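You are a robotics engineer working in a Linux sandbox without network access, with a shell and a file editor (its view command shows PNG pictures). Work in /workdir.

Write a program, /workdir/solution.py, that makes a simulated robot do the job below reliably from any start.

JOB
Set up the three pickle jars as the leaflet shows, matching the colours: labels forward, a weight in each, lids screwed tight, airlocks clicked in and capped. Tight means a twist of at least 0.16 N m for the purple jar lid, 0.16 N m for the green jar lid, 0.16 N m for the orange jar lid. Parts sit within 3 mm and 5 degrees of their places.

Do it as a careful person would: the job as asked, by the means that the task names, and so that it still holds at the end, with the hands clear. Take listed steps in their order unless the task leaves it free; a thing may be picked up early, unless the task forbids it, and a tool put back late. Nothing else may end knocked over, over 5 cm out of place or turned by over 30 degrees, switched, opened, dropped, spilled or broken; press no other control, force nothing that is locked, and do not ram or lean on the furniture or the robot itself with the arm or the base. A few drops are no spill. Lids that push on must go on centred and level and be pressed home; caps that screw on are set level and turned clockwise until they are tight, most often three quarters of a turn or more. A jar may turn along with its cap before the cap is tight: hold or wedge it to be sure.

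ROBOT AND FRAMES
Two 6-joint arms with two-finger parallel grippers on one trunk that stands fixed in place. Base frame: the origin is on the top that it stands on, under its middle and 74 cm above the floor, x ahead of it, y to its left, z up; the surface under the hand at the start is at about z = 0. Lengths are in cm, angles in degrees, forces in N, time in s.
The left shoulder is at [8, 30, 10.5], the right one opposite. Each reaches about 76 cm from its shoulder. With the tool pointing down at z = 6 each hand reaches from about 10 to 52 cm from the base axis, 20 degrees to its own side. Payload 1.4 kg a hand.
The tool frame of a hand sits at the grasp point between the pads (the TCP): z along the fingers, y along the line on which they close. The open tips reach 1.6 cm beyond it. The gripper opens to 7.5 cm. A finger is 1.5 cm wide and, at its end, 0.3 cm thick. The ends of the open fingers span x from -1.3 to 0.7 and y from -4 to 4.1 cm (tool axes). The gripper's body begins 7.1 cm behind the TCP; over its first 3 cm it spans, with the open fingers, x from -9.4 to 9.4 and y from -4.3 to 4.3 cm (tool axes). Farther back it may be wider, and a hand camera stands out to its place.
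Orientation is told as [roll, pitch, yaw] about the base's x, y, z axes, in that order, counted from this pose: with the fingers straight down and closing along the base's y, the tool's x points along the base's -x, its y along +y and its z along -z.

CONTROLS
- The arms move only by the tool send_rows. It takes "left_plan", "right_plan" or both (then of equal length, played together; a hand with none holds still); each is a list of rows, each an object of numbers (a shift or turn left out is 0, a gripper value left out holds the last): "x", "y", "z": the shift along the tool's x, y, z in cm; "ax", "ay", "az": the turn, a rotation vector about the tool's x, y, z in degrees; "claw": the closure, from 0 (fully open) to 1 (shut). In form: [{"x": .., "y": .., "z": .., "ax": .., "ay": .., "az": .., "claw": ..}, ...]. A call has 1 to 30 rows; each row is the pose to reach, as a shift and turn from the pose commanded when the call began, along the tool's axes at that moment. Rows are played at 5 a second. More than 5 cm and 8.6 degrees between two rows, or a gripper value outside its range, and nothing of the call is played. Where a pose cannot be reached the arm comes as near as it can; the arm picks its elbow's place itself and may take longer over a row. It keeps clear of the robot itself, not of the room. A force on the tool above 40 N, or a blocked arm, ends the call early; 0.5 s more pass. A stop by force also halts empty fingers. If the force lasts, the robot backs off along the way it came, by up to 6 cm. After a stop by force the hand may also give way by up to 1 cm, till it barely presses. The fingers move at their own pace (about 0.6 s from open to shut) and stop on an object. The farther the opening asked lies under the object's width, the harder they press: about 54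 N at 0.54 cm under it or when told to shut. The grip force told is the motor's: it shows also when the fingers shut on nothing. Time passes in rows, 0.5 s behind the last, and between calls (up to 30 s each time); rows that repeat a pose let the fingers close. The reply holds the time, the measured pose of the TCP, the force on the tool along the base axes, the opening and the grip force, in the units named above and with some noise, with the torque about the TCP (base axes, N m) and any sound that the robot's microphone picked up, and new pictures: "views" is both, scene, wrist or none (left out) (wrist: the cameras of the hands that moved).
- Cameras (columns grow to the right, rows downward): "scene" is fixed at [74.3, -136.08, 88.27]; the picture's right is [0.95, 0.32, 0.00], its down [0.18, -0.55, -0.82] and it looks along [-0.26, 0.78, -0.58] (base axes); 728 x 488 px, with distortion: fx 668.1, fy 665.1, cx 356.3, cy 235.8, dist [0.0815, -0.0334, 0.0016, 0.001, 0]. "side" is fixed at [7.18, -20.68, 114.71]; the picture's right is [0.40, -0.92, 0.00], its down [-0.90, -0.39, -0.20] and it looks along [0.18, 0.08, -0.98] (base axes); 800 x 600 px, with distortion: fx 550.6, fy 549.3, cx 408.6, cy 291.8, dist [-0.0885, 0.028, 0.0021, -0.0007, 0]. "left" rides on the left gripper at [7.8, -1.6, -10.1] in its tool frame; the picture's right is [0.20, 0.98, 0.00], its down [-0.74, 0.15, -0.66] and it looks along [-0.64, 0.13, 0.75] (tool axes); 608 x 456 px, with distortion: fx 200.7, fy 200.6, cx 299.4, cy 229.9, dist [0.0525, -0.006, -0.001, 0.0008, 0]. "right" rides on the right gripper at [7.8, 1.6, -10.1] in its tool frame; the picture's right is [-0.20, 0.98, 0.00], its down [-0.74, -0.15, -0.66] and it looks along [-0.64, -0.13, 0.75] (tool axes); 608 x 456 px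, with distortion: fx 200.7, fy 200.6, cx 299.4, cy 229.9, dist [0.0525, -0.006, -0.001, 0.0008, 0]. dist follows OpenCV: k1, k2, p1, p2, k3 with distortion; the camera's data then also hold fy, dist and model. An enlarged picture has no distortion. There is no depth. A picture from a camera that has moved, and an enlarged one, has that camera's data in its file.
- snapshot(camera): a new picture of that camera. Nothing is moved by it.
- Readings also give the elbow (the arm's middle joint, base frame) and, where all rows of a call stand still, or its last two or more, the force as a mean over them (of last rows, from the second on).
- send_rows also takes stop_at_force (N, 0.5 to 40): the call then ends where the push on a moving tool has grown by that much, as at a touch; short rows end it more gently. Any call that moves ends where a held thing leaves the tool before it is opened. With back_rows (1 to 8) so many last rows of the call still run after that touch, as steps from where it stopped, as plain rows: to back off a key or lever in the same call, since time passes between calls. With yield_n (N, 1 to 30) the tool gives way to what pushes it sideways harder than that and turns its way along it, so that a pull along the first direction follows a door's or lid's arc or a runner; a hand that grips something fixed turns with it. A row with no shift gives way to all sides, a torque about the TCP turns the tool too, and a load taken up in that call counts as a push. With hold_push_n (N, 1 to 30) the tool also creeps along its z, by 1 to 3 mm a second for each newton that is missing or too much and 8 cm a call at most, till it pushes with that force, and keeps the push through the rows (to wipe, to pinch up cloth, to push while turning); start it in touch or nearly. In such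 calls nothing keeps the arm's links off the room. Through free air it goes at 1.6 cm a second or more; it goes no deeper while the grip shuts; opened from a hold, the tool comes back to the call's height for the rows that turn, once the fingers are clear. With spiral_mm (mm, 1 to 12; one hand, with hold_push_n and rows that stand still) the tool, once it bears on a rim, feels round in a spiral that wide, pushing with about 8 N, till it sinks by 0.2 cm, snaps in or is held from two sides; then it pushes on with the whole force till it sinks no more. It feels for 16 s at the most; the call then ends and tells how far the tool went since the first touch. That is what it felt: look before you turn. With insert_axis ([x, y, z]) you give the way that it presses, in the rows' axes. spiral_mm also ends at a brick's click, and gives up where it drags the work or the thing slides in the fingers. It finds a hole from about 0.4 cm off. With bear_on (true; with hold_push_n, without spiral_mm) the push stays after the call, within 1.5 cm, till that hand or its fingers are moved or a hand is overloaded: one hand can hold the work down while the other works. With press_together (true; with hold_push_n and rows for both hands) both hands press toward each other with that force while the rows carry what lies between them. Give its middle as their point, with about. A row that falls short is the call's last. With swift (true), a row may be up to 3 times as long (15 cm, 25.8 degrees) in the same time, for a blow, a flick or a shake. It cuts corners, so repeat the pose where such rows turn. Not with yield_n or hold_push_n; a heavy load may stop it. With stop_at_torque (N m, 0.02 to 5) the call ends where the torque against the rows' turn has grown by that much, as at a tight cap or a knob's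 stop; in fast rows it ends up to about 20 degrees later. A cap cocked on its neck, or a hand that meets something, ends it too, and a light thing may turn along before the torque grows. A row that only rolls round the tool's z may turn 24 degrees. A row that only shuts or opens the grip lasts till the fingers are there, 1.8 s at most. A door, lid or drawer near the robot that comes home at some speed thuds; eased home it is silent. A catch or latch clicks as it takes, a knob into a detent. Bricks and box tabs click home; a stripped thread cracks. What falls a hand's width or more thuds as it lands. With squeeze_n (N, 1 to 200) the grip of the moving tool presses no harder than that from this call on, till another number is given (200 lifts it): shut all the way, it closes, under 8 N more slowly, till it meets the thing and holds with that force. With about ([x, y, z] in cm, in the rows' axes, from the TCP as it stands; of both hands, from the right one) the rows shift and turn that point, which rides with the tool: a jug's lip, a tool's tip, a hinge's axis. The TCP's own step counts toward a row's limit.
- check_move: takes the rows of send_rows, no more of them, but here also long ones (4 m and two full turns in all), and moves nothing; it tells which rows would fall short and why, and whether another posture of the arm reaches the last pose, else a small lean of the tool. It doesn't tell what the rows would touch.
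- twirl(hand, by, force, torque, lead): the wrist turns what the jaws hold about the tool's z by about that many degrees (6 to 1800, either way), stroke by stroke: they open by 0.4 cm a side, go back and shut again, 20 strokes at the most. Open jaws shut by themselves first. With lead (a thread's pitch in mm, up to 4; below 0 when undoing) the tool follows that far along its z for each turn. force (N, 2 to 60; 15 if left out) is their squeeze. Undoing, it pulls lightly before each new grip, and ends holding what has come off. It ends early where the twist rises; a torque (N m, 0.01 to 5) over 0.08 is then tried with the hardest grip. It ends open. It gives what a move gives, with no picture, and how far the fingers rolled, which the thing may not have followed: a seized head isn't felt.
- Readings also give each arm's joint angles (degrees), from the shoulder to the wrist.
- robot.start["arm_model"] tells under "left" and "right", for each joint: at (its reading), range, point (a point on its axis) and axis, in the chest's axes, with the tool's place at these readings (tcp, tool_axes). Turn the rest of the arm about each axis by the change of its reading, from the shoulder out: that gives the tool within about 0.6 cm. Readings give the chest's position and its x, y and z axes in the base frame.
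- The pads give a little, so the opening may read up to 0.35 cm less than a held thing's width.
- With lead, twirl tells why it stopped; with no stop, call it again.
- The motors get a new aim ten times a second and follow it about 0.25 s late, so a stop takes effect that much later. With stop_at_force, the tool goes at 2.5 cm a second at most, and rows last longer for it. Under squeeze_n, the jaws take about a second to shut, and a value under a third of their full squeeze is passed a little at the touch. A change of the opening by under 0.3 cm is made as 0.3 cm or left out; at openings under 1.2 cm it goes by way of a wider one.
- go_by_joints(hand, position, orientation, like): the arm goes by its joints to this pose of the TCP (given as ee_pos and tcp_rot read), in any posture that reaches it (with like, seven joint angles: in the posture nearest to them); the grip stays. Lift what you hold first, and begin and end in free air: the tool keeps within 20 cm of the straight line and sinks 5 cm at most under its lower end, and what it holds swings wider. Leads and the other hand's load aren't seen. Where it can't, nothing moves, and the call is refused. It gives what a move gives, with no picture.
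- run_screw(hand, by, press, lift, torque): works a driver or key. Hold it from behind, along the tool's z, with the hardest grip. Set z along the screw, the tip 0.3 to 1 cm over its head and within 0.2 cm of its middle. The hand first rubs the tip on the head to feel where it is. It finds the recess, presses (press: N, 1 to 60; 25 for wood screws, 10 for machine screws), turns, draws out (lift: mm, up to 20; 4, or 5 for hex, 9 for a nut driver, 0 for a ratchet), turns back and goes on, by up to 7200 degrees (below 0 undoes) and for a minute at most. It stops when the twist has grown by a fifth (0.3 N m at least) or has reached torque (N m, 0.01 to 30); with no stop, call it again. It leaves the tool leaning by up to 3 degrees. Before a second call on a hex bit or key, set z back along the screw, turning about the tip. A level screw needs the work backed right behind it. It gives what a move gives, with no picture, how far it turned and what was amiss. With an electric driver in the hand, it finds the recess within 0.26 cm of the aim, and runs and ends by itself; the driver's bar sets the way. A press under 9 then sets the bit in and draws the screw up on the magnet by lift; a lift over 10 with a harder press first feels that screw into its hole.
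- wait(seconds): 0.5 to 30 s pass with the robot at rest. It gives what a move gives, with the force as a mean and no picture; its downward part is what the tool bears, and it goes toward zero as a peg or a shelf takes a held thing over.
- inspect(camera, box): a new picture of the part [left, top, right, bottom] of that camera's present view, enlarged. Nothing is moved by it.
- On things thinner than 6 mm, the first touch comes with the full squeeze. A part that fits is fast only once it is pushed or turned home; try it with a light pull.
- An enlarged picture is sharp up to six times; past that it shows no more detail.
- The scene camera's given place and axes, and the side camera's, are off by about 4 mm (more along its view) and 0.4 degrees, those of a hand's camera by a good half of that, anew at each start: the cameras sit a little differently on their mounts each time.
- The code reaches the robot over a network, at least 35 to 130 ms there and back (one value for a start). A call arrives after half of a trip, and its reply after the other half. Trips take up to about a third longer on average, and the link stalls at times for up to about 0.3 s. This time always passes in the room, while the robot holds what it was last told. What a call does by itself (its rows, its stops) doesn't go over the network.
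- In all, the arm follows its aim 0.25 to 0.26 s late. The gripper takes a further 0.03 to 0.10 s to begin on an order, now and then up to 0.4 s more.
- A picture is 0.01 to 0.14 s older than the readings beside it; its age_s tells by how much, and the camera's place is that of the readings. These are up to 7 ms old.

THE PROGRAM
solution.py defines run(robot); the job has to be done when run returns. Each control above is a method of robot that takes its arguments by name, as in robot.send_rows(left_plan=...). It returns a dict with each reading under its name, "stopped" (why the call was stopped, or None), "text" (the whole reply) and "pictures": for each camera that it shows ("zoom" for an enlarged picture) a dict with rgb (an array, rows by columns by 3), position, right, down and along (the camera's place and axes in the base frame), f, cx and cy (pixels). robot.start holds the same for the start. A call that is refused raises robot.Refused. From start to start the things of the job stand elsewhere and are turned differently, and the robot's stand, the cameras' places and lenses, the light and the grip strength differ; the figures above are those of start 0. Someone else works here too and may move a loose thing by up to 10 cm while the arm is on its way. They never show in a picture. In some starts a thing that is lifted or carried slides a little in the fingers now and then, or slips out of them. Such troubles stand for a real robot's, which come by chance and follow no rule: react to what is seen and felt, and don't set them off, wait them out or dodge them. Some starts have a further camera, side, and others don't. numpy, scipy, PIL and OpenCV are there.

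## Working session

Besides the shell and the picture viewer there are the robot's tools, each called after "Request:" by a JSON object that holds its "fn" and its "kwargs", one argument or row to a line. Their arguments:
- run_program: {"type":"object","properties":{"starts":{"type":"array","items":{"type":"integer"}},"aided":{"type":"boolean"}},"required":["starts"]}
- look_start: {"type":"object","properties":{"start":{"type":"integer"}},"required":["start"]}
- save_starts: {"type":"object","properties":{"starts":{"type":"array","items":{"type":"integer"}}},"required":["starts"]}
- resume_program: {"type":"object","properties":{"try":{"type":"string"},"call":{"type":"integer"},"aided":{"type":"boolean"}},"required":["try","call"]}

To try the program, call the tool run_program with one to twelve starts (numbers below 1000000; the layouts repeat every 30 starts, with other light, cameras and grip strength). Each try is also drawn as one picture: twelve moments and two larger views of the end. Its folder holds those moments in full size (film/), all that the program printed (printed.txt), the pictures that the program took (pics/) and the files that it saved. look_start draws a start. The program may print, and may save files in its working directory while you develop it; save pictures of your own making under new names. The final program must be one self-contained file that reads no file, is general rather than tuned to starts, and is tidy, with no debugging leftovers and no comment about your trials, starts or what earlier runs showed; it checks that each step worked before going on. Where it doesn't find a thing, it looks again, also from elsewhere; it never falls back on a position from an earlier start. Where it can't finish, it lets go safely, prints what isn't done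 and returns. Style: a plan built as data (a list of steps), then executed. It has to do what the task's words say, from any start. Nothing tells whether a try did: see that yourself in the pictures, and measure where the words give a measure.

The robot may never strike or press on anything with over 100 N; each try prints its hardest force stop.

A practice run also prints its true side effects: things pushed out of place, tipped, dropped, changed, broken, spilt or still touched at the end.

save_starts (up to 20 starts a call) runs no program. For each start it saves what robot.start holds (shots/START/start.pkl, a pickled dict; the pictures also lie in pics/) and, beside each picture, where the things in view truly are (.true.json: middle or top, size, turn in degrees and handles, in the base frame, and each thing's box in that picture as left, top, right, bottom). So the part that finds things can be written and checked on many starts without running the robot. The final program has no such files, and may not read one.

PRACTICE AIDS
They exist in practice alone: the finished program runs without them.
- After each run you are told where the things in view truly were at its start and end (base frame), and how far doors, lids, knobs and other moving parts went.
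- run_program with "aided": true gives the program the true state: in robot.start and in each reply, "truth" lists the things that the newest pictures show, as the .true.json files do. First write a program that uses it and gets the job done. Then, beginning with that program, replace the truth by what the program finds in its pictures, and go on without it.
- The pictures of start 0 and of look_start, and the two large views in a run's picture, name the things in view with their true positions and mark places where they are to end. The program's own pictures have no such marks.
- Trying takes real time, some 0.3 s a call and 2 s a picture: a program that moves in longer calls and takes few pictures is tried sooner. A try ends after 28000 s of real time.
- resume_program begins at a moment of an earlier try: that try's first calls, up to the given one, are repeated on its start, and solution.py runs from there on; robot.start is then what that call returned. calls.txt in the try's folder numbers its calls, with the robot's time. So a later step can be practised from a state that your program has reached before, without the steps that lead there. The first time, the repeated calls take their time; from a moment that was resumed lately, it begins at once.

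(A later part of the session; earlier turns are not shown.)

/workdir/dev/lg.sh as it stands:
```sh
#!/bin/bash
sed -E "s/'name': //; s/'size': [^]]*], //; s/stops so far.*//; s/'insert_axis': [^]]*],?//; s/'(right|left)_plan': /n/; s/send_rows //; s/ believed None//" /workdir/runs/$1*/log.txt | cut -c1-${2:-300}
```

```bash
cd /workdir && dev/lg.sh 017_start19 170 | grep -v '{n\|== park' | grep 'orange\|seek\|err' | cut -c1-140 | head -70; cd runs/017_start19/locs; ls | wc -l
```

```text
[0] == seek_large rack ['side', 'scene']
[2] == seek_large leaflet ['side', 'scene']
[24] == seek_large stand ['side', 'scene']
[26] == seek_parts side
[32] == identify side orange [25.6 -2.2  0. ]
[33]   locate orange jar q 0.54 vis 1.00 [0.42 0.65 0.4 ] at [25.85 -1.83  3.96] lean 1 | true: - 12.0
[33]   locate orange lid q 0.11 vis 1.00 [0.19 0.05 0.  ] at [25.52 -1.98  1.21] lean 0 | true: - 11.8
[33]   locate orange airlock q 0.18 vis 1.00 [0.   0.24 0.   0.22 0.   0.4 ] at [22.69 -1.01  1.45] lean 94 | true: - 9.2
[33]   locate orange airlock q 0.31 vis 1.00 [0.   0.   0.29 0.   0.18 0.39] at [27.74 -2.14  4.15] lean 3 | true: - 12.0
[36] == identify side orange [ 6.4 14.6  0. ]
[37]   locate orange jar q 0.13 vis 1.00 [0.23 0.05 0.01] at [ 6.05 14.18  4.  ] lean 0 | true: orange jar lid 0.7
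[37]   locate orange lid q 0.92 vis 1.00 [0.91 0.91 0.94] at [ 6.09 14.52  1.18] lean 0 | true: orange jar lid 0.6
[37]   locate orange airlock q 0.10 vis 1.00 [0.18 0.04 0.2  0.06 0.03 0.11] at [ 6.   12.83  1.48] lean 86 | true: orange jar lid 1.6
[37]   locate orange airlock q 0.19 vis 1.00 [0.   0.   0.19 0.   0.05 0.29] at [ 5.97 12.94  4.15] lean 178 | true: orange jar lid 1.5
[42] == identify side orange [ 21.6 -14.2   0. ]
[43]   locate orange jar q 0.75 vis 1.00 [0.79 0.71 0.71] at [ 23.56 -14.36   3.69] lean 1 | true: jar of carrots 0.8
[43]   locate orange lid q 0.27 vis 1.00 [0.3  0.34 0.01] at [ 23.32 -14.87   1.16] lean 0 | true: jar of carrots 1.0
[43]   locate orange airlock q 0.16 vis 1.00 [0.   0.   0.29 0.   0.   0.34] at [ 21.94 -14.     1.48] lean 92 | true: jar of carrots 2.4
[43]   locate orange airlock q 0.23 vis 1.00 [0.57 0.47 0.1  0.   0.07 0.4 ] at [ 24.2  -15.28   3.93] lean 33 | true: jar of carrots 0.7
[43] == identify side orange [32.  -9.4  0. ]
[44]   locate orange jar q 0.40 vis 1.00 [0.48 0.33 0.47] at [32.69 -8.54  4.  ] lean 1 | true: - 7.9
[44]   locate orange lid q 0.08 vis 1.00 [0.13 0.05 0.  ] at [32.7  -8.93  1.19] lean 0 | true: - 8.1
[44]   locate orange airlock q 0.09 vis 1.00 [0.1  0.03 0.27 0.   0.   0.11] at [34.38 -9.05  1.48] lean 87 | true: - 6.8
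[44]   locate orange airlock q 0.23 vis 1.00 [0.64 0.59 0.27 0.   0.09 0.3 ] at [34.64 -8.73  3.93] lean 29 | true: - 6.4
[44] == identify side orange [  9.6 -46.2   0. ]
[45]   locate orange jar q 0.08 vis 0.40 [0.01 0.15 0.  ] at [ 10.34 -46.28   4.  ] lean 0 | true: - 23.7
[45]   locate orange lid q 0.13 vis 0.22 [0.22 0.   0.  ] at [  8.6  -48.33   1.2 ] lean 0 | true: - 25.5
[45]   locate orange airlock q 0.11 vis 0.67 [0.   0.51 0.02 0.32 0.   0.08] at [ 10.17 -46.11   1.48] lean 90 | true: - 23.8
[45]   locate orange airlock q 0.38 vis 0.42 [0.   0.   0.46 0.   0.2  0.52] at [ 11.14 -46.65   3.85] lean 35 | true: - 22.9
[47]   locate cap q 0.19 vis 1.00 [0.27 0.09] at [ 40.11 -16.39   0.8 ] lean 0 | true: orange airlock 0.8
[48]   locate weight q 0.26 vis 1.00 [0.26 0.  ] at [ 40.12 -16.43   1.  ] lean 0 | true: orange airlock 0.9
[48]   locate cap q 0.19 vis 1.00 [0.27 0.09] at [ 40.1  -16.38   0.8 ] lean 0 | true: orange airlock 0.8
[60] == seek_parts scene
[61] == identify scene orange [ 20.8 -11.    0. ]
[62]   locate orange jar q 0.65 vis 0.72 [0.61 0.61 0.85] at [ 23.59 -14.51   4.01] lean 0 | true: jar of carrots 0.7
[62]   locate orange lid q 0.27 vis 0.74 [0.35 0.34 0.  ] at [ 21.91 -11.4    1.18] lean 0 | true: jar of carrots 4.0
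[62]   locate orange airlock q 0.26 vis 0.76 [0.   0.   0.   0.1  0.04 0.52] at [18.96 -9.36  1.49] lean 91 | true: - 4.3
[62]   locate orange airlock q 0.35 vis 0.94 [0.   0.71 0.32 0.06 0.   0.59] at [ 20.42 -10.58   3.18] lean 51 | true: - 5.6
[62] == identify scene orange [31.2 -8.6  0. ]
[63]   locate orange jar q 0.15 vis 0.91 [0.13 0.21 0.09] at [31.99 -8.26  3.99] lean 0 | true: - 8.4
[63]   locate orange lid q 0.17 vis 0.85 [0.26 0.15 0.  ] at [31.77 -7.72  1.21] lean 0 | true: - 8.3
[63]   locate orange airlock q 0.17 vis 0.93 [0.4  0.22 0.1  0.13 0.11 0.22] at [33.06 -7.39  1.49] lean 88 | true: - 7.0
[63]   locate orange airlock q 0.26 vis 1.00 [0.59 0.62 0.31 0.   0.1  0.33] at [34.55 -9.58  3.17] lean 53 | true: - 7.0
[63] == identify scene orange [ 22.4 -15.8   0. ]
[64]   locate orange jar q 0.65 vis 0.72 [0.61 0.6  0.86] at [ 23.6  -14.52   4.02] lean 0 | true: jar of carrots 0.7
[64]   locate orange lid q 0.27 vis 0.74 [0.35 0.33 0.  ] at [ 21.91 -11.42   1.2 ] lean 0 | true: jar of carrots 4.0
[64]   locate orange airlock q 0.26 vis 0.68 [0.   0.   0.52 0.04 0.05 0.46] at [ 23.29 -16.28   1.48] lean 90 | true: jar of carrots 2.0
[64]   locate orange airlock q 0.27 vis 0.86 [0.   0.   0.28 0.37 0.11 0.36] at [ 20.02 -10.76   3.17] lean 51 | true: - 5.5
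[68]   locate weight q 0.18 vis 1.00 [0.18 0.  ] at [ 43.24 -17.59   1.  ] lean 0 | true: orange airlock 3.0
[76] == seek_large stand ['side', 'scene', 'right']
[76] == seek_parts side
[77] == identify side orange [ 32. -11.   0.]
[78]   locate orange jar q 0.65 vis 1.00 [0.54 0.75 0.  ] at [32.61 -8.58  4.02] lean 1 | true: - 8.0
[78]   locate orange lid q 0.12 vis 1.00 [0.18 0.09 0.  ] at [32.53 -8.58  1.21] lean 0 | true: - 8.0
[78]   locate orange airlock q 0.17 vis 0.92 [0.04 0.11 0.25 0.24 0.   0.23] at [28.67 -8.48  1.48] lean 89 | true: - 7.5
[78]   locate orange airlock q 0.23 vis 1.00 [0.57 0.59 0.26 0.   0.09 0.29] at [ 32.39 -10.98   3.94] lean 29 | true: - 8.9
[78] == identify side orange [ 26.4 -63.    0. ]
[79]   locate orange jar q 0.02 vis 0.38 [0.02 0.01 0.  ] at [ 26.53 -63.67   4.  ] lean 0 | true: - 18.5
[79]   locate orange lid q 0.12 vis 0.23 [0.2 0.  0. ] at [ 26.01 -65.7    1.2 ] lean 0 | true: - 20.3
[79]   locate orange airlock q 0.20 vis 0.26 [0.29 0.14 0.15 0.   0.   0.23] at [ 29.05 -65.94   1.48] lean 89 | true: - 18.5
[79]   locate orange airlock q 0.36 vis 0.46 [0.   0.   0.32 0.   0.19 0.47] at [ 27.84 -63.3    3.86] lean 35 | true: - 17.3
[83] == seek_parts scene
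[84] == identify scene orange [32.8 -7.   0. ]
[85]   locate orange jar q 0.19 vis 0.90 [0.33 0.1  0.06] at [31.85 -8.36  4.01] lean 0 | true: - 8.5
[85]   locate orange lid q 0.13 vis 0.85 [0.24 0.05 0.  ] at [31.77 -7.74  1.2 ] lean 0 | true: - 8.3
[85]   locate orange airlock q 0.18 vis 0.65 [0.2  0.08 0.06 0.33 0.04 0.27] at [30.72 -5.67  1.48] lean 87 | true: - 8.8
[85]   locate orange airlock q 0.23 vis 1.00 [0.   0.   0.28 0.   0.1  0.29] at [32.93 -8.41  3.16] lean 48 | true: - 7.6
[85] == identify scene orange [30.4 -9.4  0. ]
[86]   locate orange jar q 0.20 vis 0.90 [0.33 0.11 0.09] at [31.84 -8.36  4.  ] lean 0 | true: - 8.5
[86]   locate orange lid q 0.13 vis 0.85 [0.23 0.06 0.  ] at [31.75 -7.75  1.2 ] lean 0 | true: - 8.4
421
```

```bash
cd /workdir && ls -la src dev && wc -l src/* && cat dev/build.sh && cat src/a_geometry.py src/b_robot.py
```

```text
dev:
total 356
drwxr-xr-x 3 agent agent   4096 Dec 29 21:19 .
drwxr-xr-x 8 agent agent   4096 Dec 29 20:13 ..
drwxr-xr-x 2 agent agent   4096 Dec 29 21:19 __pycache__
-rw-r--r-- 1 agent agent    672 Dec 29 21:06 aided.py
-rw-r--r-- 1 agent agent 168539 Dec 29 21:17 big.pkl
-rwxr-xr-x 1 agent agent     67 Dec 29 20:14 build.sh
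-rw-r--r-- 1 agent agent   2300 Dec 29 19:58 common.py
-rw-r--r-- 1 agent agent    658 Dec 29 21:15 dbg.py
-rw-r--r-- 1 agent agent    836 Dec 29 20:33 dims.py
-rw-r--r-- 1 agent agent   2183 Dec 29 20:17 exp.py
-rw-r--r-- 1 agent agent   5028 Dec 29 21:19 harness.py
-rw-r--r-- 1 agent agent  86001 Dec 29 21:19 jars.py
-rw-r--r-- 1 agent agent   4257 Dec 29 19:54 kin.py
-rwxr-xr-x 1 agent agent    215 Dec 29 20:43 lg.sh
-rw-r--r-- 1 agent agent   1664 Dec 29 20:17 mock.py
-rw-r--r-- 1 agent agent   1949 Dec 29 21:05 mockjob.py
-rw-r--r-- 1 agent agent    582 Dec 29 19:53 mont.py
-rw-r--r-- 1 agent agent   2218 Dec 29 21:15 prop.py
-rw-r--r-- 1 agent agent  13413 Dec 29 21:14 racks.pkl
-rw-r--r-- 1 agent agent    919 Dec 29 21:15 refit.py
-rw-r--r-- 1 agent agent   2156 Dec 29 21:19 survey_dev.py
-rw-r--r-- 1 agent agent   7738 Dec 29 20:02 vis.py

src:
total 120
drwxr-xr-x 2 agent agent  4096 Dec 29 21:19 .
drwxr-xr-x 8 agent agent  4096 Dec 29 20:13 ..
-rw-r--r-- 1 agent agent  5362 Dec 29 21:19 a_geometry.py
-rw-r--r-- 1 agent agent  5093 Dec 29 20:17 b_robot.py
-rw-r--r-- 1 agent agent  4594 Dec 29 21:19 c_things.py
-rw-r--r-- 1 agent agent 13594 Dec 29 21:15 d_vision.py
-rw-r--r-- 1 agent agent  6532 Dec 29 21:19 e_finding.py
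-rw-r--r-- 1 agent agent  6705 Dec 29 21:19 f_arm.py
-rw-r--r-- 1 agent agent 13033 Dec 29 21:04 g_planning.py
-rw-r--r-- 1 agent agent  8692 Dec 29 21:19 h_bench.py
-rw-r--r-- 1 agent agent  9342 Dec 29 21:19 i_finder.py
-rw-r--r-- 1 agent agent  7067 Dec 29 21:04 j_handling.py
-rw-r--r-- 1 agent agent  5987 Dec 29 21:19 k_job.py
  167 src/a_geometry.py
  101 src/b_robot.py
  101 src/c_things.py
  271 src/d_vision.py
  132 src/e_finding.py
  152 src/f_arm.py
  272 src/g_planning.py
  163 src/h_bench.py
  175 src/i_finder.py
  144 src/j_handling.py
  119 src/k_job.py
 1797 total
#!/bin/bash
cd /workdir/src; cat [a-z]_*.py > /workdir/dev/jars.py
"""Set up three pickle jars in their rack: jars, weights, lids, airlocks, caps.

Lengths are in cm and angles in degrees. A pose is a 4 x 4 matrix in the base
frame; most functions also take stacks of poses.
"""
import collections
import contextlib
import functools
import itertools
import math
from dataclasses import dataclass

import cv2
import numpy as np
from scipy.spatial.transform import Rotation

X, Y, Z = np.eye(3)


class Trouble(Exception):
    """A step did not go as it should; the text says how."""


# ---------------------------------------------------------------- geometry

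def norm(vector):
    return np.linalg.norm(vector, axis=-1)


def unit(vector):
    return vector / np.maximum(norm(vector), 1e-9)[..., None]


def ramp(value, zero, one):
    return np.clip((value - zero) / (one - zero), 0, 1)


def grid(*axes):
    """All combinations of the axes' values, one to a row."""
    return np.stack(np.meshgrid(*axes, indexing='ij'), -1).reshape(-1, len(axes)).astype(float)


def frame(position=(0, 0, 0), turn=(0, 0, 0)):
    """The pose with this position and rotation vector."""
    position, turn = np.broadcast_arrays(np.asarray(position, float), np.asarray(turn, float))
    pose = np.zeros(turn.shape[:-1] + (4, 4))
    matrix = Rotation.from_rotvec(np.radians(turn).reshape(-1, 3)).as_matrix()
    pose[..., :3, :3] = matrix.reshape(turn.shape + (3,))
    pose[..., :3, 3] = position
    pose[..., 3, 3] = 1
    return pose


def spin(axis, angle):
    return frame(turn=np.multiply.outer(angle, axis))


def place(pose):
    return pose[..., :3, 3]


def turn_of(pose):
    turn = Rotation.from_matrix(pose[..., :3, :3].reshape(-1, 3, 3)).as_rotvec(degrees=True)
    return turn.reshape(pose.shape[:-2] + (3,))


def between(start, end):
    """Shift and turn from one pose to another, in the first one's axes."""
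    step = np.linalg.inv(start) @ end
    return np.concatenate([place(step), turn_of(step)], -1)


def apply(pose, points):
    return points @ np.swapaxes(pose[..., :3, :3], -1, -2) + place(pose)[..., None, :]


def to_local(pose, points):
    return (points - place(pose)) @ pose[:3, :3]


def moved(pose, shift):
    return frame(shift) @ pose


def turned(pose, turn, about):
    """The pose turned by a rotation vector of the base frame about a point."""
    return frame(about, turn) @ frame(-np.asarray(about)) @ pose


def swung(pose, angles):
    """The pose turned about the vertical through its origin."""
    return turned(pose, np.multiply.outer(angles, Z), place(pose))


def lean(pose):
    """The angle between the pose's z and the vertical."""
    return np.degrees(np.arccos(np.clip(pose[..., 2, 2], -1, 1)))


def righting(pose):
    """The smallest turn that makes the pose's z vertical."""
    return unit(np.cross(pose[..., :3, 2], Z)) * lean(pose)[..., None]


def bearing(vector):
    return np.degrees(np.arctan2(vector[..., 1], vector[..., 0]))


def wrapped(angle):
    return (angle + 180) % 360 - 180


def line(start, end, step=1.5, turn_step=5):
    """Poses along the straight way from start (left out) to end."""
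    way = between(start, end)
    count = max(1, math.ceil(max(norm(way[:3]) / step, norm(way[3:]) / turn_step)))
    part = np.arange(1, count + 1)[:, None] / count
    return start @ frame(part * way[:3], part * way[3:])


@dataclass
class Solid:
    """An obstacle: a box whose edges along z are rounded, at most to a cylinder."""
    pose: np.ndarray
    half: np.ndarray
    rounding: float = 0.0

    def at(self, pose):
        return Solid(pose @ self.pose, self.half, self.rounding)

    def distance(self, points):
        out = np.abs(to_local(self.pose, points)) - self.half
        side = norm(np.maximum(out[..., :2] + self.rounding, 0)) - self.rounding
        return np.hypot(np.maximum(side, 0), np.maximum(out[..., 2], 0))

    def points(self):
        """Points all over its walls."""
        around = np.linspace(0, 2 * np.pi, 16, endpoint=False) + np.pi / 16
        ways = np.c_[np.cos(around), np.sin(around)]
        rim = np.sign(ways) * (self.half[:2] - self.rounding) + self.rounding * ways
        levels = np.linspace(-self.half[2], self.half[2], 2 + int(self.half[2]))
        return apply(self.pose, np.vstack([np.c_[rim, np.full(16, z)] for z in levels]))


def block(half_x, half_y, low, high, rounding=0.0):
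    return Solid(frame([0, 0, (low + high) / 2]), np.array([half_x, half_y, (high - low) / 2]), rounding)


def drum(radius, low, high):
    return block(radius, radius, low, high, radius)


def clearance(balls, solids, enough=4.0):
    """The least gap between each set of balls (x, y, z, radius) and the solids."""
    flat = balls.reshape(-1, 4)
    gap = np.full(len(flat), float(enough))
    low, high = (flat[:, :3] - flat[:, 3:]).T.copy(), (flat[:, :3] + flat[:, 3:]).T.copy()
    for solid in solids:
        middle, size = place(solid.pose), np.abs(solid.pose[:3, :3]) @ solid.half + enough
        near = np.flatnonzero((low[0] < middle[0] + size[0]) & (high[0] > middle[0] - size[0])
                              & (low[1] < middle[1] + size[1]) & (high[1] > middle[1] - size[1])
                              & (low[2] < middle[2] + size[2]))
        if len(near):
            gap[near] = np.minimum(gap[near], solid.distance(flat[near, :3]) - flat[near, 3])
    return gap.reshape(balls.shape[:-1]).min(-1)


# ---------------------------------------------------------------- the robot's build

SHOULDER, UPPER_ARM, FOREARM, WRIST, HAND, TCP_OFFSET, ELBOW_BEND = 2.0, 26.4, 25.22, 7.4, 16.62, 4.4, 13.78
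BASES = {'left': np.array([6, 30, 10.5]), 'right': np.array([6, -30, 10.5])}
JOINT_LOW = np.array([-148, -50, ELBOW_BEND + 4, -88, -88, -118])
JOINT_HIGH = np.array([148, 118, 175, 88, 88, 118])
FULLY_OPEN = 7.5
FINGERS_DOWN = spin(Y, 180)

# Balls (x, y, z, radius) that cover upper arm, forearm and wrist, each in its link's frame.
LINK_BALLS = [np.array([(0, 0, z, 4.5) for z in (16, 21)] + [(0, 0, UPPER_ARM, 5.5)]),
              np.array([(0, 0, z, 3.8) for z in (6, 11, 16, 21, FOREARM)]),
              np.array([(-4, 0, 3, 3.6), (-6, 0, WRIST, 3.7), (-2, 0, WRIST, 3.6)])]
# The same for the gripper's motor, rails, camera stalk and camera, in the tool frame.
BODY_BALLS = np.array([(-4.4, 0, z, 3.2) for z in (-11, -14, -17)] + [(-8.4, 0, -10.3, 2.0)]
                      + [(x, y, -8.2, 1.1) for x in (-8.9, -6, -3.2, -0.4) for y in (-3.5, -1.2, 1.2, 3.5)]
                      + [(x, 0, -12, 1.0) for x in (0, 2, 4, 6)])
CAMERA_BALLS = {'left': (8.6, -1.7, -11, 1.7), 'right': (8.6, 1.7, -11, 1.7)}
# Cuts through a finger: z, the x of its sloped edge, its thickness. Its straight edge is at x = 0.7.
FINGER_CUTS = np.array([(1.6, -0.75, 0.3), (0.6, -1.7, 0.4), (-0.4, -2.6, 0.55), (-1.4, -3.5, 0.65),
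                        (-2.6, -4.6, 1.1), (-3.8, -5.7, 1.6), (-4.8, -7.8, 2.0), (-5.9, -9.8, 2.4),
                        (-7.2, -9.8, 2.4)])


def facing(azimuth, tilt, roll=0):
    """The tool's orientation with level pads and the fingers tilted from straight down toward an azimuth."""
    return spin(Z, azimuth) @ spin(-Y, tilt) @ FINGERS_DOWN @ spin(Z, roll)


def links(hand, joints):
    """The poses of upper arm, forearm, wrist and tool."""
    q = np.moveaxis(joints, -1, 0)[..., None]
    upper = frame(BASES[hand], q[0] * Z) @ frame(SHOULDER * X, q[1] * Y)
    fore = upper @ frame(UPPER_ARM * Z, (q[2] - ELBOW_BEND) * Y)
    wrist = fore @ frame(FOREARM * Z, (q[3] + ELBOW_BEND) * Y)
    tool = wrist @ frame(WRIST * Z, q[4] * X) @ spin(Z, q[5][..., 0]) @ frame([TCP_OFFSET, 0, HAND])
    return upper, fore, wrist, tool


def forward(hand, joints):
    return links(hand, joints)[-1]


def backward(hand, tool):
    """The joint angles for a tool pose; a pose that is too far gives a straight elbow."""
    centre = place(tool) - tool[..., :3, :3] @ [TCP_OFFSET, 0, HAND] - BASES[hand]
    heading = bearing(centre)
    axes = spin(-Z, heading) @ tool
    side = np.arcsin(np.clip(-axes[..., 1, 2], -1, 1))
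    pitch = np.arctan2(axes[..., 0, 2], axes[..., 2, 2]) % (2 * np.pi)
    roll = np.arctan2(axes[..., 1, 0], axes[..., 1, 1])
    out = norm(centre[..., :2]) - SHOULDER - WRIST * np.sin(pitch)
    up = centre[..., 2] - WRIST * np.cos(pitch)
    bend = np.arccos(np.clip((out ** 2 + up ** 2 - UPPER_ARM ** 2 - FOREARM ** 2) / (2 * UPPER_ARM * FOREARM), -1, 1))
    shoulder = np.arctan2(out, up) - np.arctan2(FOREARM * np.sin(bend), UPPER_ARM + FOREARM * np.cos(bend))
    joints = np.degrees(np.stack([np.radians(heading), shoulder, bend, pitch - shoulder - bend, side, roll], -1))
    return joints + [0, 0, ELBOW_BEND, -ELBOW_BEND, 0, 0]


def finger_points(opening):
    """Points on the two fingers, in the tool frame."""
    one = np.array([(x, opening / 2 + y, z) for z, edge, thick in FINGER_CUTS
                    for x, y in ((0.7, 0), (0.7, thick), (edge, 0), (edge, thick), (edge / 2, thick))])
    return one, one * [1, -1, 1]


def hand_balls(hand, opening):
    fingers = np.vstack(finger_points(opening))
    return np.vstack([np.c_[fingers, np.zeros(len(fingers))], BODY_BALLS, CAMERA_BALLS[hand]])


def carried(pose, balls):
    points = apply(pose, balls[:, :3])
    return np.concatenate([points, np.broadcast_to(balls[:, 3:], points.shape[:-1] + (1,))], -1)


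def arm_balls(hand, joints):
    return np.concatenate([carried(*pair) for pair in zip(links(hand, joints), LINK_BALLS)], -2)


# The camera pole, and the arms' pedestals with their plates.
ROBOT_SOLIDS = [drum(4.8, 0, 6), drum(3.2, 0, 90)] + [
    solid.at(frame(base * [1, 1, 0])) for base in BASES.values() for solid in (drum(5.2, 0, 14), block(3.8, 10.2, 0, 1.2))]


def joint_errors(joints, errors):
    """How far the joints truly stand from their readings: an offset each, and a sag under the arm's weight."""
    q = np.radians(np.moveaxis(joints, -1, 0))
    pitch = q[1] + q[2] + q[3]
    hand = np.sin(pitch) * (0.6 + 0.4 * np.cos(q[4]))
    elbow = np.sin(q[1] + q[2] - math.radians(ELBOW_BEND)) + 0.3 * hand
    none = np.zeros_like(pitch)
    loads = np.stack([none, np.sin(q[1]) + 0.6 * elbow - 1, elbow - 1, hand, np.cos(pitch) * np.sin(q[4]),
                      np.sin(pitch) * np.sin(q[5])], -1)
    return errors[..., :6] + errors[..., 6:12] * loads


# The spread of these errors, and of the shift and turn of the hand's camera on its mount.
ERROR_SPREAD = [0.8, 0.8, 1.2, 2.5, 2.5, 2.5] + [0.01, 0.6, 1.0, 1.5, 1.0, 0.5] + [0.25] * 3 + [0.25] * 3
```

```bash
cd /workdir && cat src/c_things.py src/d_vision.py
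```

```text
# ---------------------------------------------------------------- the things

COLOURS = ('purple', 'green', 'orange')
PARTS = ('jar', 'weight', 'lid', 'airlock', 'cap')
POCKETS = (-10.0, 0.0, 10.0)
POCKET_FLOOR, RACK_TOP = 0.8, 2.5


def rings(*cuts):
    """Points on circles (radius, z) about the z axis."""
    around = np.linspace(0, 2 * np.pi, 48, endpoint=False)
    return np.vstack([np.c_[r * np.cos(around), r * np.sin(around), np.full(48, z)] for r, z in cuts])


def slab(xs, ys, zs):
    """Points along the long edges of a box."""
    return grid(np.linspace(*xs, 16), ys, zs)


def rounded_square(half, rounding, zs):
    return np.vstack([rings(*((rounding, z) for z in zs)) + corner
                      for corner in grid((-1, 1), (-1, 1), (0,)) * (half - rounding)])


@dataclass
class Shape:
    """A kind of thing. Its origin is the middle of its foot (an airlock's tip), with z up when it is fitted."""
    solids: list  # what it fills
    pieces: list  # convex pieces whose outlines show in a picture: (points, how the inside looks)
    middle: float = 0.0  # z of its middle
    grip_z: float = 0.0  # z at which the fingers take it
    grip_width: float = 0.0
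    seat: float = 0.0  # z of its origin over the table when it is fitted
    entry: float = 0.0  # how far above its seat it begins to go in
    period: float = 1.0  # the least turn about z after which its outline is the same


BOARD = frame([0, -9.5, 0], [-29, 0, 0])
SHAPES = {
    'jar': Shape([block(2.8, 2.8, 0, 7.2, 0.5), drum(2.55, 7.2, 9.4)],
                 [(rounded_square(2.6, 0.7, (0.3, 6.35)), 'pickles'), (rounded_square(2.8, 0.75, (0, 6.8)), 'glass'),
                  (rings((2.5, 7.6), (2.5, 9.4)), 'glass')], 4.0, 4.8, 5.6, POCKET_FLOOR, 1.7, period=90),
    'weight': Shape([drum(1.9, 0, 0.9), drum(0.8, 0.9, 2.45)],
                    [(rings((1.75, 0), (1.9, 0.15), (1.9, 0.75), (1.75, 0.9)), 'pale'),
                     (rings((0.8, 2.2), (0.62, 2.45)), 'pale')], 1.0, 2.0, 1.6, 7.2, 3.0),
    'lid': Shape([drum(2.95, 0, 1.8), drum(1.0, 1.8, 2.4)],
                 [(rings((2.94, 0), (2.95, 1.83)), 'paint'), (rings((2.95, 1.83)), 'top'),
                  (rings((0.99, 1.83), (0.97, 2.4)), 'dark')], 1.2, 1.35, 5.8, 8.8, 1.4),
    'airlock': Shape([drum(0.45, 0, 0.9), drum(0.9, 0.9, 1.7), drum(1.5, 1.7, 6.7)],
                     [(rings((0.28, 0), (0.42, 0.35), (0.42, 0.72)), 'paint'), (rings((0.78, 0.9), (0.78, 1.5)), 'paint'),
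                      (rings((0.78, 1.5), (1.48, 2.3), (1.48, 3.1)), 'paint'), (rings((0.8, 3.1), (0.8, 5.4)), 'paint'),
                      (rings((1.48, 4.55), (1.48, 4.7)), 'thin paint'), (rings((1.48, 3.1), (1.48, 6.7)), 'glass')],
                     3.35, 4.2, 2.96, 10.2, 1.0),
    'cap': Shape([drum(1.9, 0, 1.6)],
                 [(rings((1.88, 0), (1.88, 1.5), (1.8, 1.6)), 'pale'), (rings((1.82, 1.58)), 'bright')],
                 0.8, 1.35, 3.76, 15.5, 1.4),
    'rack': Shape([block(15, 4.5, 0, RACK_TOP), block(17.5, 1.3, 0, 0.5)],
                  [(slab((-15, 15), (side * 2.9, side * 4.5), (0, RACK_TOP)), 'wood') for side in (-1, 1)]
                  + [(slab((-14.8, 14.8), (-3, 3), (0, RACK_TOP)), 'wood')]
                  + [(slab((x - 3.08, x + 3.08), (-3.08, 3.08), (RACK_TOP,)), 'hollow') for x in POCKETS],
                  1.2, period=180),
    'stand': Shape([block(9.5, 2.2, 0, 1.8)], [(slab((-9.5, 9.5), (-2.2, 2.2), (0, 1.8)), 'wood')], 0.9, 1.35, 4.4, period=180),
    'leaflet': Shape([Solid(BOARD @ frame([0, 5, 15]), np.array([21, 5, 15.5]))],
                     [(apply(BOARD, slab((-21, 21), (0,), (0, 30.4))), 'bright')], 13.0, period=360),
}


@dataclass(eq=False)
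class Thing:
    kind: str
    colour: str
    pose: np.ndarray
    pocket: str = None  # the colour of the jar that it has been fitted to
    labels: np.ndarray = 0.0  # what the pictures so far have shown of labels on its faces

    def __str__(self):
        return f'{self.colour or ""} {self.kind}'.strip()

    @property
    def shape(self):
        return SHAPES[self.kind]

    @property
    def middle(self):
        return place(self.pose) + self.shape.middle * self.pose[:3, 2]

    @property
    def loose(self):
        return self.kind in (*PARTS, 'stand') and not self.pocket

    def solids(self, pose=None):
        return [solid.at(self.pose if pose is None else pose) for solid in self.shape.solids]

    def points(self, pose=None):
        return np.vstack([solid.points() for solid in self.solids(pose)])


def solids_of(things):
    return [solid for thing in things for solid in thing.solids()]


# ---------------------------------------------------------------- measuring in pictures

# Each colour's hues (where they begin, are sure, and end) and the saturation at which it is sure.
HUES = {'purple': ((270, 288, 342, 356), 0.42), 'green': ((48, 62, 132, 150), 0.42),
        'orange': ((12, 20, 31, 38), 0.5), 'wood': ((24, 32, 48, 58), 0.33)}


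def saturation(rgb):
    return np.ptp(rgb, axis=-1) / (rgb.max(-1) + 12)


def tint(rgb, colour):
    """How surely (0 to 1) the pixels have this colour."""
    hues, sure = HUES[colour]
    hue = cv2.cvtColor(np.float32(rgb), cv2.COLOR_RGB2HSV)[..., 0] if rgb.size else rgb[..., 0]
    return np.float32(np.interp(hue, hues, (0, 1, 1, 0)) * ramp(saturation(rgb), 0.14, sure))


def edge_likeness(look, colour, inner, outer):
    """How well (0 to 1) the colours inside and outside an edge suit a piece with this look."""
    light = (inner.sum(-1) + 20) / (outer.sum(-1) + 20)
    if look in ('paint', 'pickles', 'wood'):
        colour = 'wood' if look == 'wood' else colour
        return ramp(tint(inner, colour) - tint(outer, colour), 0.12, 0.5)
    if look == 'thin paint':
        return 0.5 * ramp(tint(inner, colour) - tint(outer, colour), 0.1, 0.5)
    if look == 'dark':
        return tint(outer, colour) * ramp(light, 0.87, 0.6)
    if look == 'hollow':
        return 0.5 * tint(outer, 'wood') * ramp(light, 0.92, 0.7)
    if look == 'glass':
        return 0.6 - 0.5 * tint(inner, colour) * ramp(tint(outer, colour), 0.6, 0.2)
    if look == 'top':
        return tint(inner, colour) * ramp(light, 1.05, 1.2)
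    if look == 'bright':
        return ramp(saturation(inner), 0.35, 0.2) * ramp(light, 1.02, 1.15)
    return ramp(saturation(inner), 0.5, 0.35)


def camera_pose(picture):
    u, _, v = np.linalg.svd(np.column_stack([picture['right'], picture['down'], picture['along']]))
    pose = frame(picture['position'])
    pose[:3, :3] = u @ v
    return pose


class View:
    """A picture with its camera's pose and lens, and the convex point sets that hide parts of it."""

    def __init__(self, picture, pose, balance, screens=()):
        self.image = cv2.GaussianBlur(picture['rgb'].astype(np.float32), (0, 0), 0.7) * np.float32(balance)
        self.size = np.array(self.image.shape[1::-1])
        self.focal = np.array([picture['f'], picture.get('fy', picture['f'])])
        self.centre = np.array([picture['cx'], picture['cy']])
        self.lens = picture.get('dist', (0, 0, 0, 0))[:4]
        self.pose = pose
        self.screens = list(screens)

    def depth(self, points):
        return (points - place(self.pose)) @ self.pose[:3, 2]

    def flat(self, points):
        local = to_local(self.pose, points)
        return local[..., :2] / np.maximum(local[..., 2:], 0.05)

    def pixel(self, points):
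        x, y = np.moveaxis(self.flat(points), -1, 0)
        k1, k2, p1, p2 = self.lens
        r2 = np.minimum(x * x + y * y, 4)
        scale = 1 + k1 * r2 + k2 * r2 * r2
        bent = [x * scale + 2 * p1 * x * y + p2 * (r2 + 2 * x * x), y * scale + p1 * (r2 + 2 * y * y) + 2 * p2 * x * y]
        return np.stack(bent, -1) * self.focal + self.centre

    def shows(self, pixels, margin=3):
        return ((pixels >= margin) & (pixels <= self.size - 1 - margin)).all(-1)

    def sample(self, pixels, image=None):
        image = self.image if image is None else image
        where = pixels.astype(np.float32).reshape(len(pixels), -1, 2)
        values = cv2.remap(image, where, None, cv2.INTER_LINEAR, borderMode=cv2.BORDER_REPLICATE)
        return values.reshape(pixels.shape[:-1] + image.shape[2:])

    def hull(self, points):
        """The points that make the outline of a convex set, in order."""
        points = points[self.depth(points) > 0.8]
        if len(points) < 3:
            return points[:0]
        return points[cv2.convexHull(self.flat(points).astype(np.float32), returnPoints=False)[:, 0]]

    def covers(self, hull, points, margin):
        """Which points appear inside an outline, or within a margin (as an angle in radians) of it."""
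        if len(hull) < 3:
            return np.zeros(len(points), bool)
        corners = self.flat(hull)
        outward = unit(np.roll(corners, -1, 0) - corners)[:, ::-1] * [1, -1]
        return (self.flat(points) @ outward.T - (corners * outward).sum(1) < margin).all(1)

    def hides(self, points, margin=0.012):
        hidden = np.zeros(len(points), bool)
        distance = norm(points - place(self.pose))
        for screen in self.screens:
            hidden |= self.covers(self.hull(screen), points, margin) & (distance > norm(screen - place(self.pose)).min())
        return hidden


def outline(view, shape, pose):
    """The outline of a shape: its points in sight, their tangents and pieces, and what share of all they are."""
    hulls = [view.hull(apply(pose, points)) for points, _ in shape.pieces]
    spacing = max(0.06, 2.5 * norm(place(pose) - place(view.pose)) / view.focal[0])
    parts = [np.zeros((0, 7))]
    for index, hull in enumerate(hulls):
        if len(hull) < 3:
            continue
        sides = np.roll(hull, -1, 0) - hull
        ends = np.cumsum(norm(sides))
        along = np.arange(spacing / 2, ends[-1], spacing)
        side = np.searchsorted(ends, along)
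        tangents = unit(sides[side])
        points = hull[side] + sides[side] - tangents * (ends[side] - along)[:, None]
        keep = np.ones(len(points), bool)
        for other, (_, look) in enumerate(shape.pieces):
            if other != index and look == shape.pieces[index][1] and look != 'hollow':
                keep &= ~view.covers(hulls[other], points, -0.001)
        parts.append(np.c_[points, tangents, np.full(len(points), index)][keep])
    edges = np.vstack(parts)
    seen = view.shows(view.pixel(edges[:, :3])) & ~view.hides(edges[:, :3])
    return edges[seen, :3], edges[seen, 3:6], edges[seen, 6], seen.sum() / max(len(seen), 1)


def edges_across(view, thing, pixels, outward, pieces, reach):
    """The offsets and scores of the edges that lie on short lines across an outline."""
    steps = np.arange(-reach - 4, reach + 5)
    lines = pixels[:, None] + steps[:, None] * outward[:, None]
    along = outward[:, None, ::-1] * [1.5, -1.5]
    colours = sum(view.sample(lines + k * along) for k in (-1, 0, 1)) / 3
    slope = norm(colours[:, 2:] - colours[:, :-2]) * 160 / (colours[:, 1:-1].max(-1) + 40)
    before, peak, after = slope[:, 2:-4], slope[:, 3:-3], slope[:, 4:-2]
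    inner, outer = (colours[:, 1:-7] + colours[:, 2:-6]) / 2, (colours[:, 6:-2] + colours[:, 7:-1]) / 2
    sharpness = peak - np.minimum(slope[:, :-6], slope[:, 6:])
    scores = ramp(np.minimum(sharpness, 3 * sharpness - peak), 3, 14) * (peak > before) * (peak >= after)
    scores *= view.shows(lines[:, 4:-4])
    for index, (_, look) in enumerate(thing.shape.pieces):
        own = pieces == index
        scores[own] *= edge_likeness(look, thing.colour, inner[own], outer[own])
    offsets = steps[4:-4] + 0.5 * (before - after) / np.minimum(before - 2 * peak + after, -1e-6)
    return np.where(scores > 0, offsets, 0), scores.astype(float)


def consensus(offsets, scores, slopes, amounts, blur, draws=600):
    """Of many changes that put a few outline points on edges, the one that puts the most of them there."""
    count, reach = slopes.shape[1], offsets.shape[1] // 2
    if not scores.any():
        return -amounts
    drawn = np.random.default_rng(0).choice(scores.size, (draws, count + 1), p=scores.ravel() / scores.sum())
    chosen = slopes[drawn // scores.shape[1]] / blur
    stiffness = np.swapaxes(chosen, 1, 2) @ chosen + np.eye(count)
    pull = np.einsum('dpc,dp->dc', chosen, offsets.ravel()[drawn] / blur) - amounts
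    changes = np.vstack([np.zeros(count), np.linalg.solve(stiffness, pull[..., None])[..., 0]])
    steps = np.arange(-reach, reach + 1)
    support = np.minimum(scores @ np.exp(-0.5 * ((steps[:, None] - steps) / blur) ** 2), 1)
    expected = np.rint(changes @ slopes.T).astype(int)
    found = support[np.arange(len(slopes)), np.clip(expected, -reach, reach) + reach] * (np.abs(expected) <= reach)
    return changes[(found.mean(1) - 0.003 * np.square(amounts + changes).sum(1)).argmax()]


@dataclass
class Fit:
    pose: np.ndarray
    quality: float  # the share of the visible outline that lies on a suitable edge
    in_sight: float  # the share of the outline that is visible
    by_piece: list  # the quality of each piece's outline
    amounts: np.ndarray
    covariance: np.ndarray


def fit(view, thing, start, freedom, reaches=(20, 10, 5, 3)):
    """Move a thing from a start pose until its outline lies on the picture's edges.

    The columns of freedom are the shifts and turns (in the start's axes) that are one standard deviation.
    """
    count = freedom.shape[1]

    def pose_at(amounts):
        step = amounts @ freedom.T
        return start @ frame(step[..., :3], step[..., 3:])

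    amounts, weights, stiffness = np.zeros(count), np.zeros(1), np.eye(count)
    for reach in reaches:
        pose = pose_at(amounts)
        points, tangents, pieces, in_sight = outline(view, thing.shape, pose)
        if len(points) < 12:
            return Fit(start, 0.0, 0.0, [0.0] * len(thing.shape.pieces), np.zeros(count), np.eye(count))
        pixels = view.pixel(points)
        outward = unit(view.pixel(points + 0.01 * tangents) - pixels)[:, ::-1] * [1, -1]
        offsets, scores = edges_across(view, thing, pixels, outward, pieces, reach)
        nudged = apply(pose_at(amounts + 1e-3 * np.eye(count)), to_local(pose, points))
        slopes = ((view.pixel(nudged) - pixels) * outward).sum(-1).T / 1e-3
        change = consensus(offsets, scores, slopes, amounts, max(reach / 9, 1.0))
        for blur in np.repeat(np.geomspace(max(reach / 6, 1.5), max(reach / 12, 0.8), 3), 2):
            misses = offsets - (slopes @ change)[:, None]
            pulls = scores * np.exp(-0.5 * (misses / blur) ** 2)
            total = pulls.sum(1)
            weights = total / (total + 0.05)
            weighted = slopes.T * weights / (4 * blur * blur)
            stiffness = weighted @ slopes + np.eye(count)
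            change += np.linalg.solve(stiffness, weighted @ ((pulls * misses).sum(1) / (total + 1e-9)) - amounts - change)
        amounts = amounts + change
    by_piece = [weights[pieces == index].sum() / max((pieces == index).sum(), 1) for index in range(len(thing.shape.pieces))]
    return Fit(pose_at(amounts), weights.mean(), in_sight, by_piece, amounts, np.linalg.inv(stiffness))


def freedom(pose, about, axes, shifts, turns):
    """Freedom for a fit: spreads of shifts along the given axes, and of turns round them at a point."""
    axes, lever = pose[:3, :3].T @ axes, to_local(pose, about)
    turning = axes * turns
    return np.block([[axes * shifts, np.radians(np.cross(lever, turning.T).T)], [np.zeros((3, 3)), turning]])


class Calibration:
    """A Kalman filter over both arms' errors and the rack's place, fed with pictures of the rack."""

    def __init__(self, mounts):
        self.mounts = mounts
        self.state = np.zeros(2 * len(ERROR_SPREAD) + 3)
        self.covariance = np.diag(np.square(2 * ERROR_SPREAD + [1.5, 1.5, 3.0]))

    def errors(self, hand, state=None):
        first = len(ERROR_SPREAD) * (hand == 'right')
        return (self.state if state is None else state)[..., first:first + len(ERROR_SPREAD)]

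    def tool(self, hand, reading, state=None):
        """Where the tool truly is when it reads so."""
        joints = backward(hand, reading)
        return forward(hand, joints + joint_errors(joints, self.errors(hand, state)))

    def joints(self, hand, tool):
        """The joint readings at which the tool truly is there."""
        joints = backward(hand, tool)
        return joints - joint_errors(joints, self.errors(hand))

    def camera(self, hand, reading, state=None):
        errors = self.errors(hand, state)
        return self.tool(hand, reading, state) @ frame(errors[..., 12:15], errors[..., 15:]) @ self.mounts[hand]

    def rack(self, state=None):
        x, y, yaw = np.moveaxis((self.state if state is None else state)[..., -3:], -1, 0)
        return frame(np.stack([x, y, 0 * x], -1), yaw[..., None] * Z)

    def learn(self, hand, reading, view, rack):
        """Take in a picture. Returns the rack's pose as this arm has to aim at it from here, or None."""
        states = self.state + 1e-3 * np.vstack([np.zeros(len(self.state)), np.eye(len(self.state))])
        seen = np.linalg.inv(self.camera(hand, reading, states)) @ self.rack(states)
        slopes = between(seen[0], seen[1:]).T / 1e-3
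        start = view.pose @ seen[0]
        play = freedom(start, place(view.pose), np.eye(3), [0.06] * 3, [0.2] * 3)
        spread = np.linalg.cholesky(slopes @ self.covariance @ slopes.T + play @ play.T)
        pixels = 2.5 * view.focal[0] * math.sqrt(np.square(spread[:3]).sum()) / norm(place(seen[0]))
        found = fit(view, rack, start, spread, search_reaches(pixels))
        if found.quality < 0.45 or found.in_sight < 0.12:
            return None
        gain = self.covariance @ slopes.T @ np.linalg.inv(spread).T
        self.state = self.state + gain @ found.amounts
        self.covariance = self.covariance + gain @ (found.covariance - np.eye(6)) @ gain.T
        return self.camera(hand, reading) @ np.linalg.inv(view.pose) @ found.pose


def search_reaches(pixels):
    """Ever shorter search lines for a fit whose start may be so many pixels off."""
    return [reach for reach in (48, 32, 20, 20, 10, 10) if reach < 1.6 * pixels] + [6, 4, 3]
```

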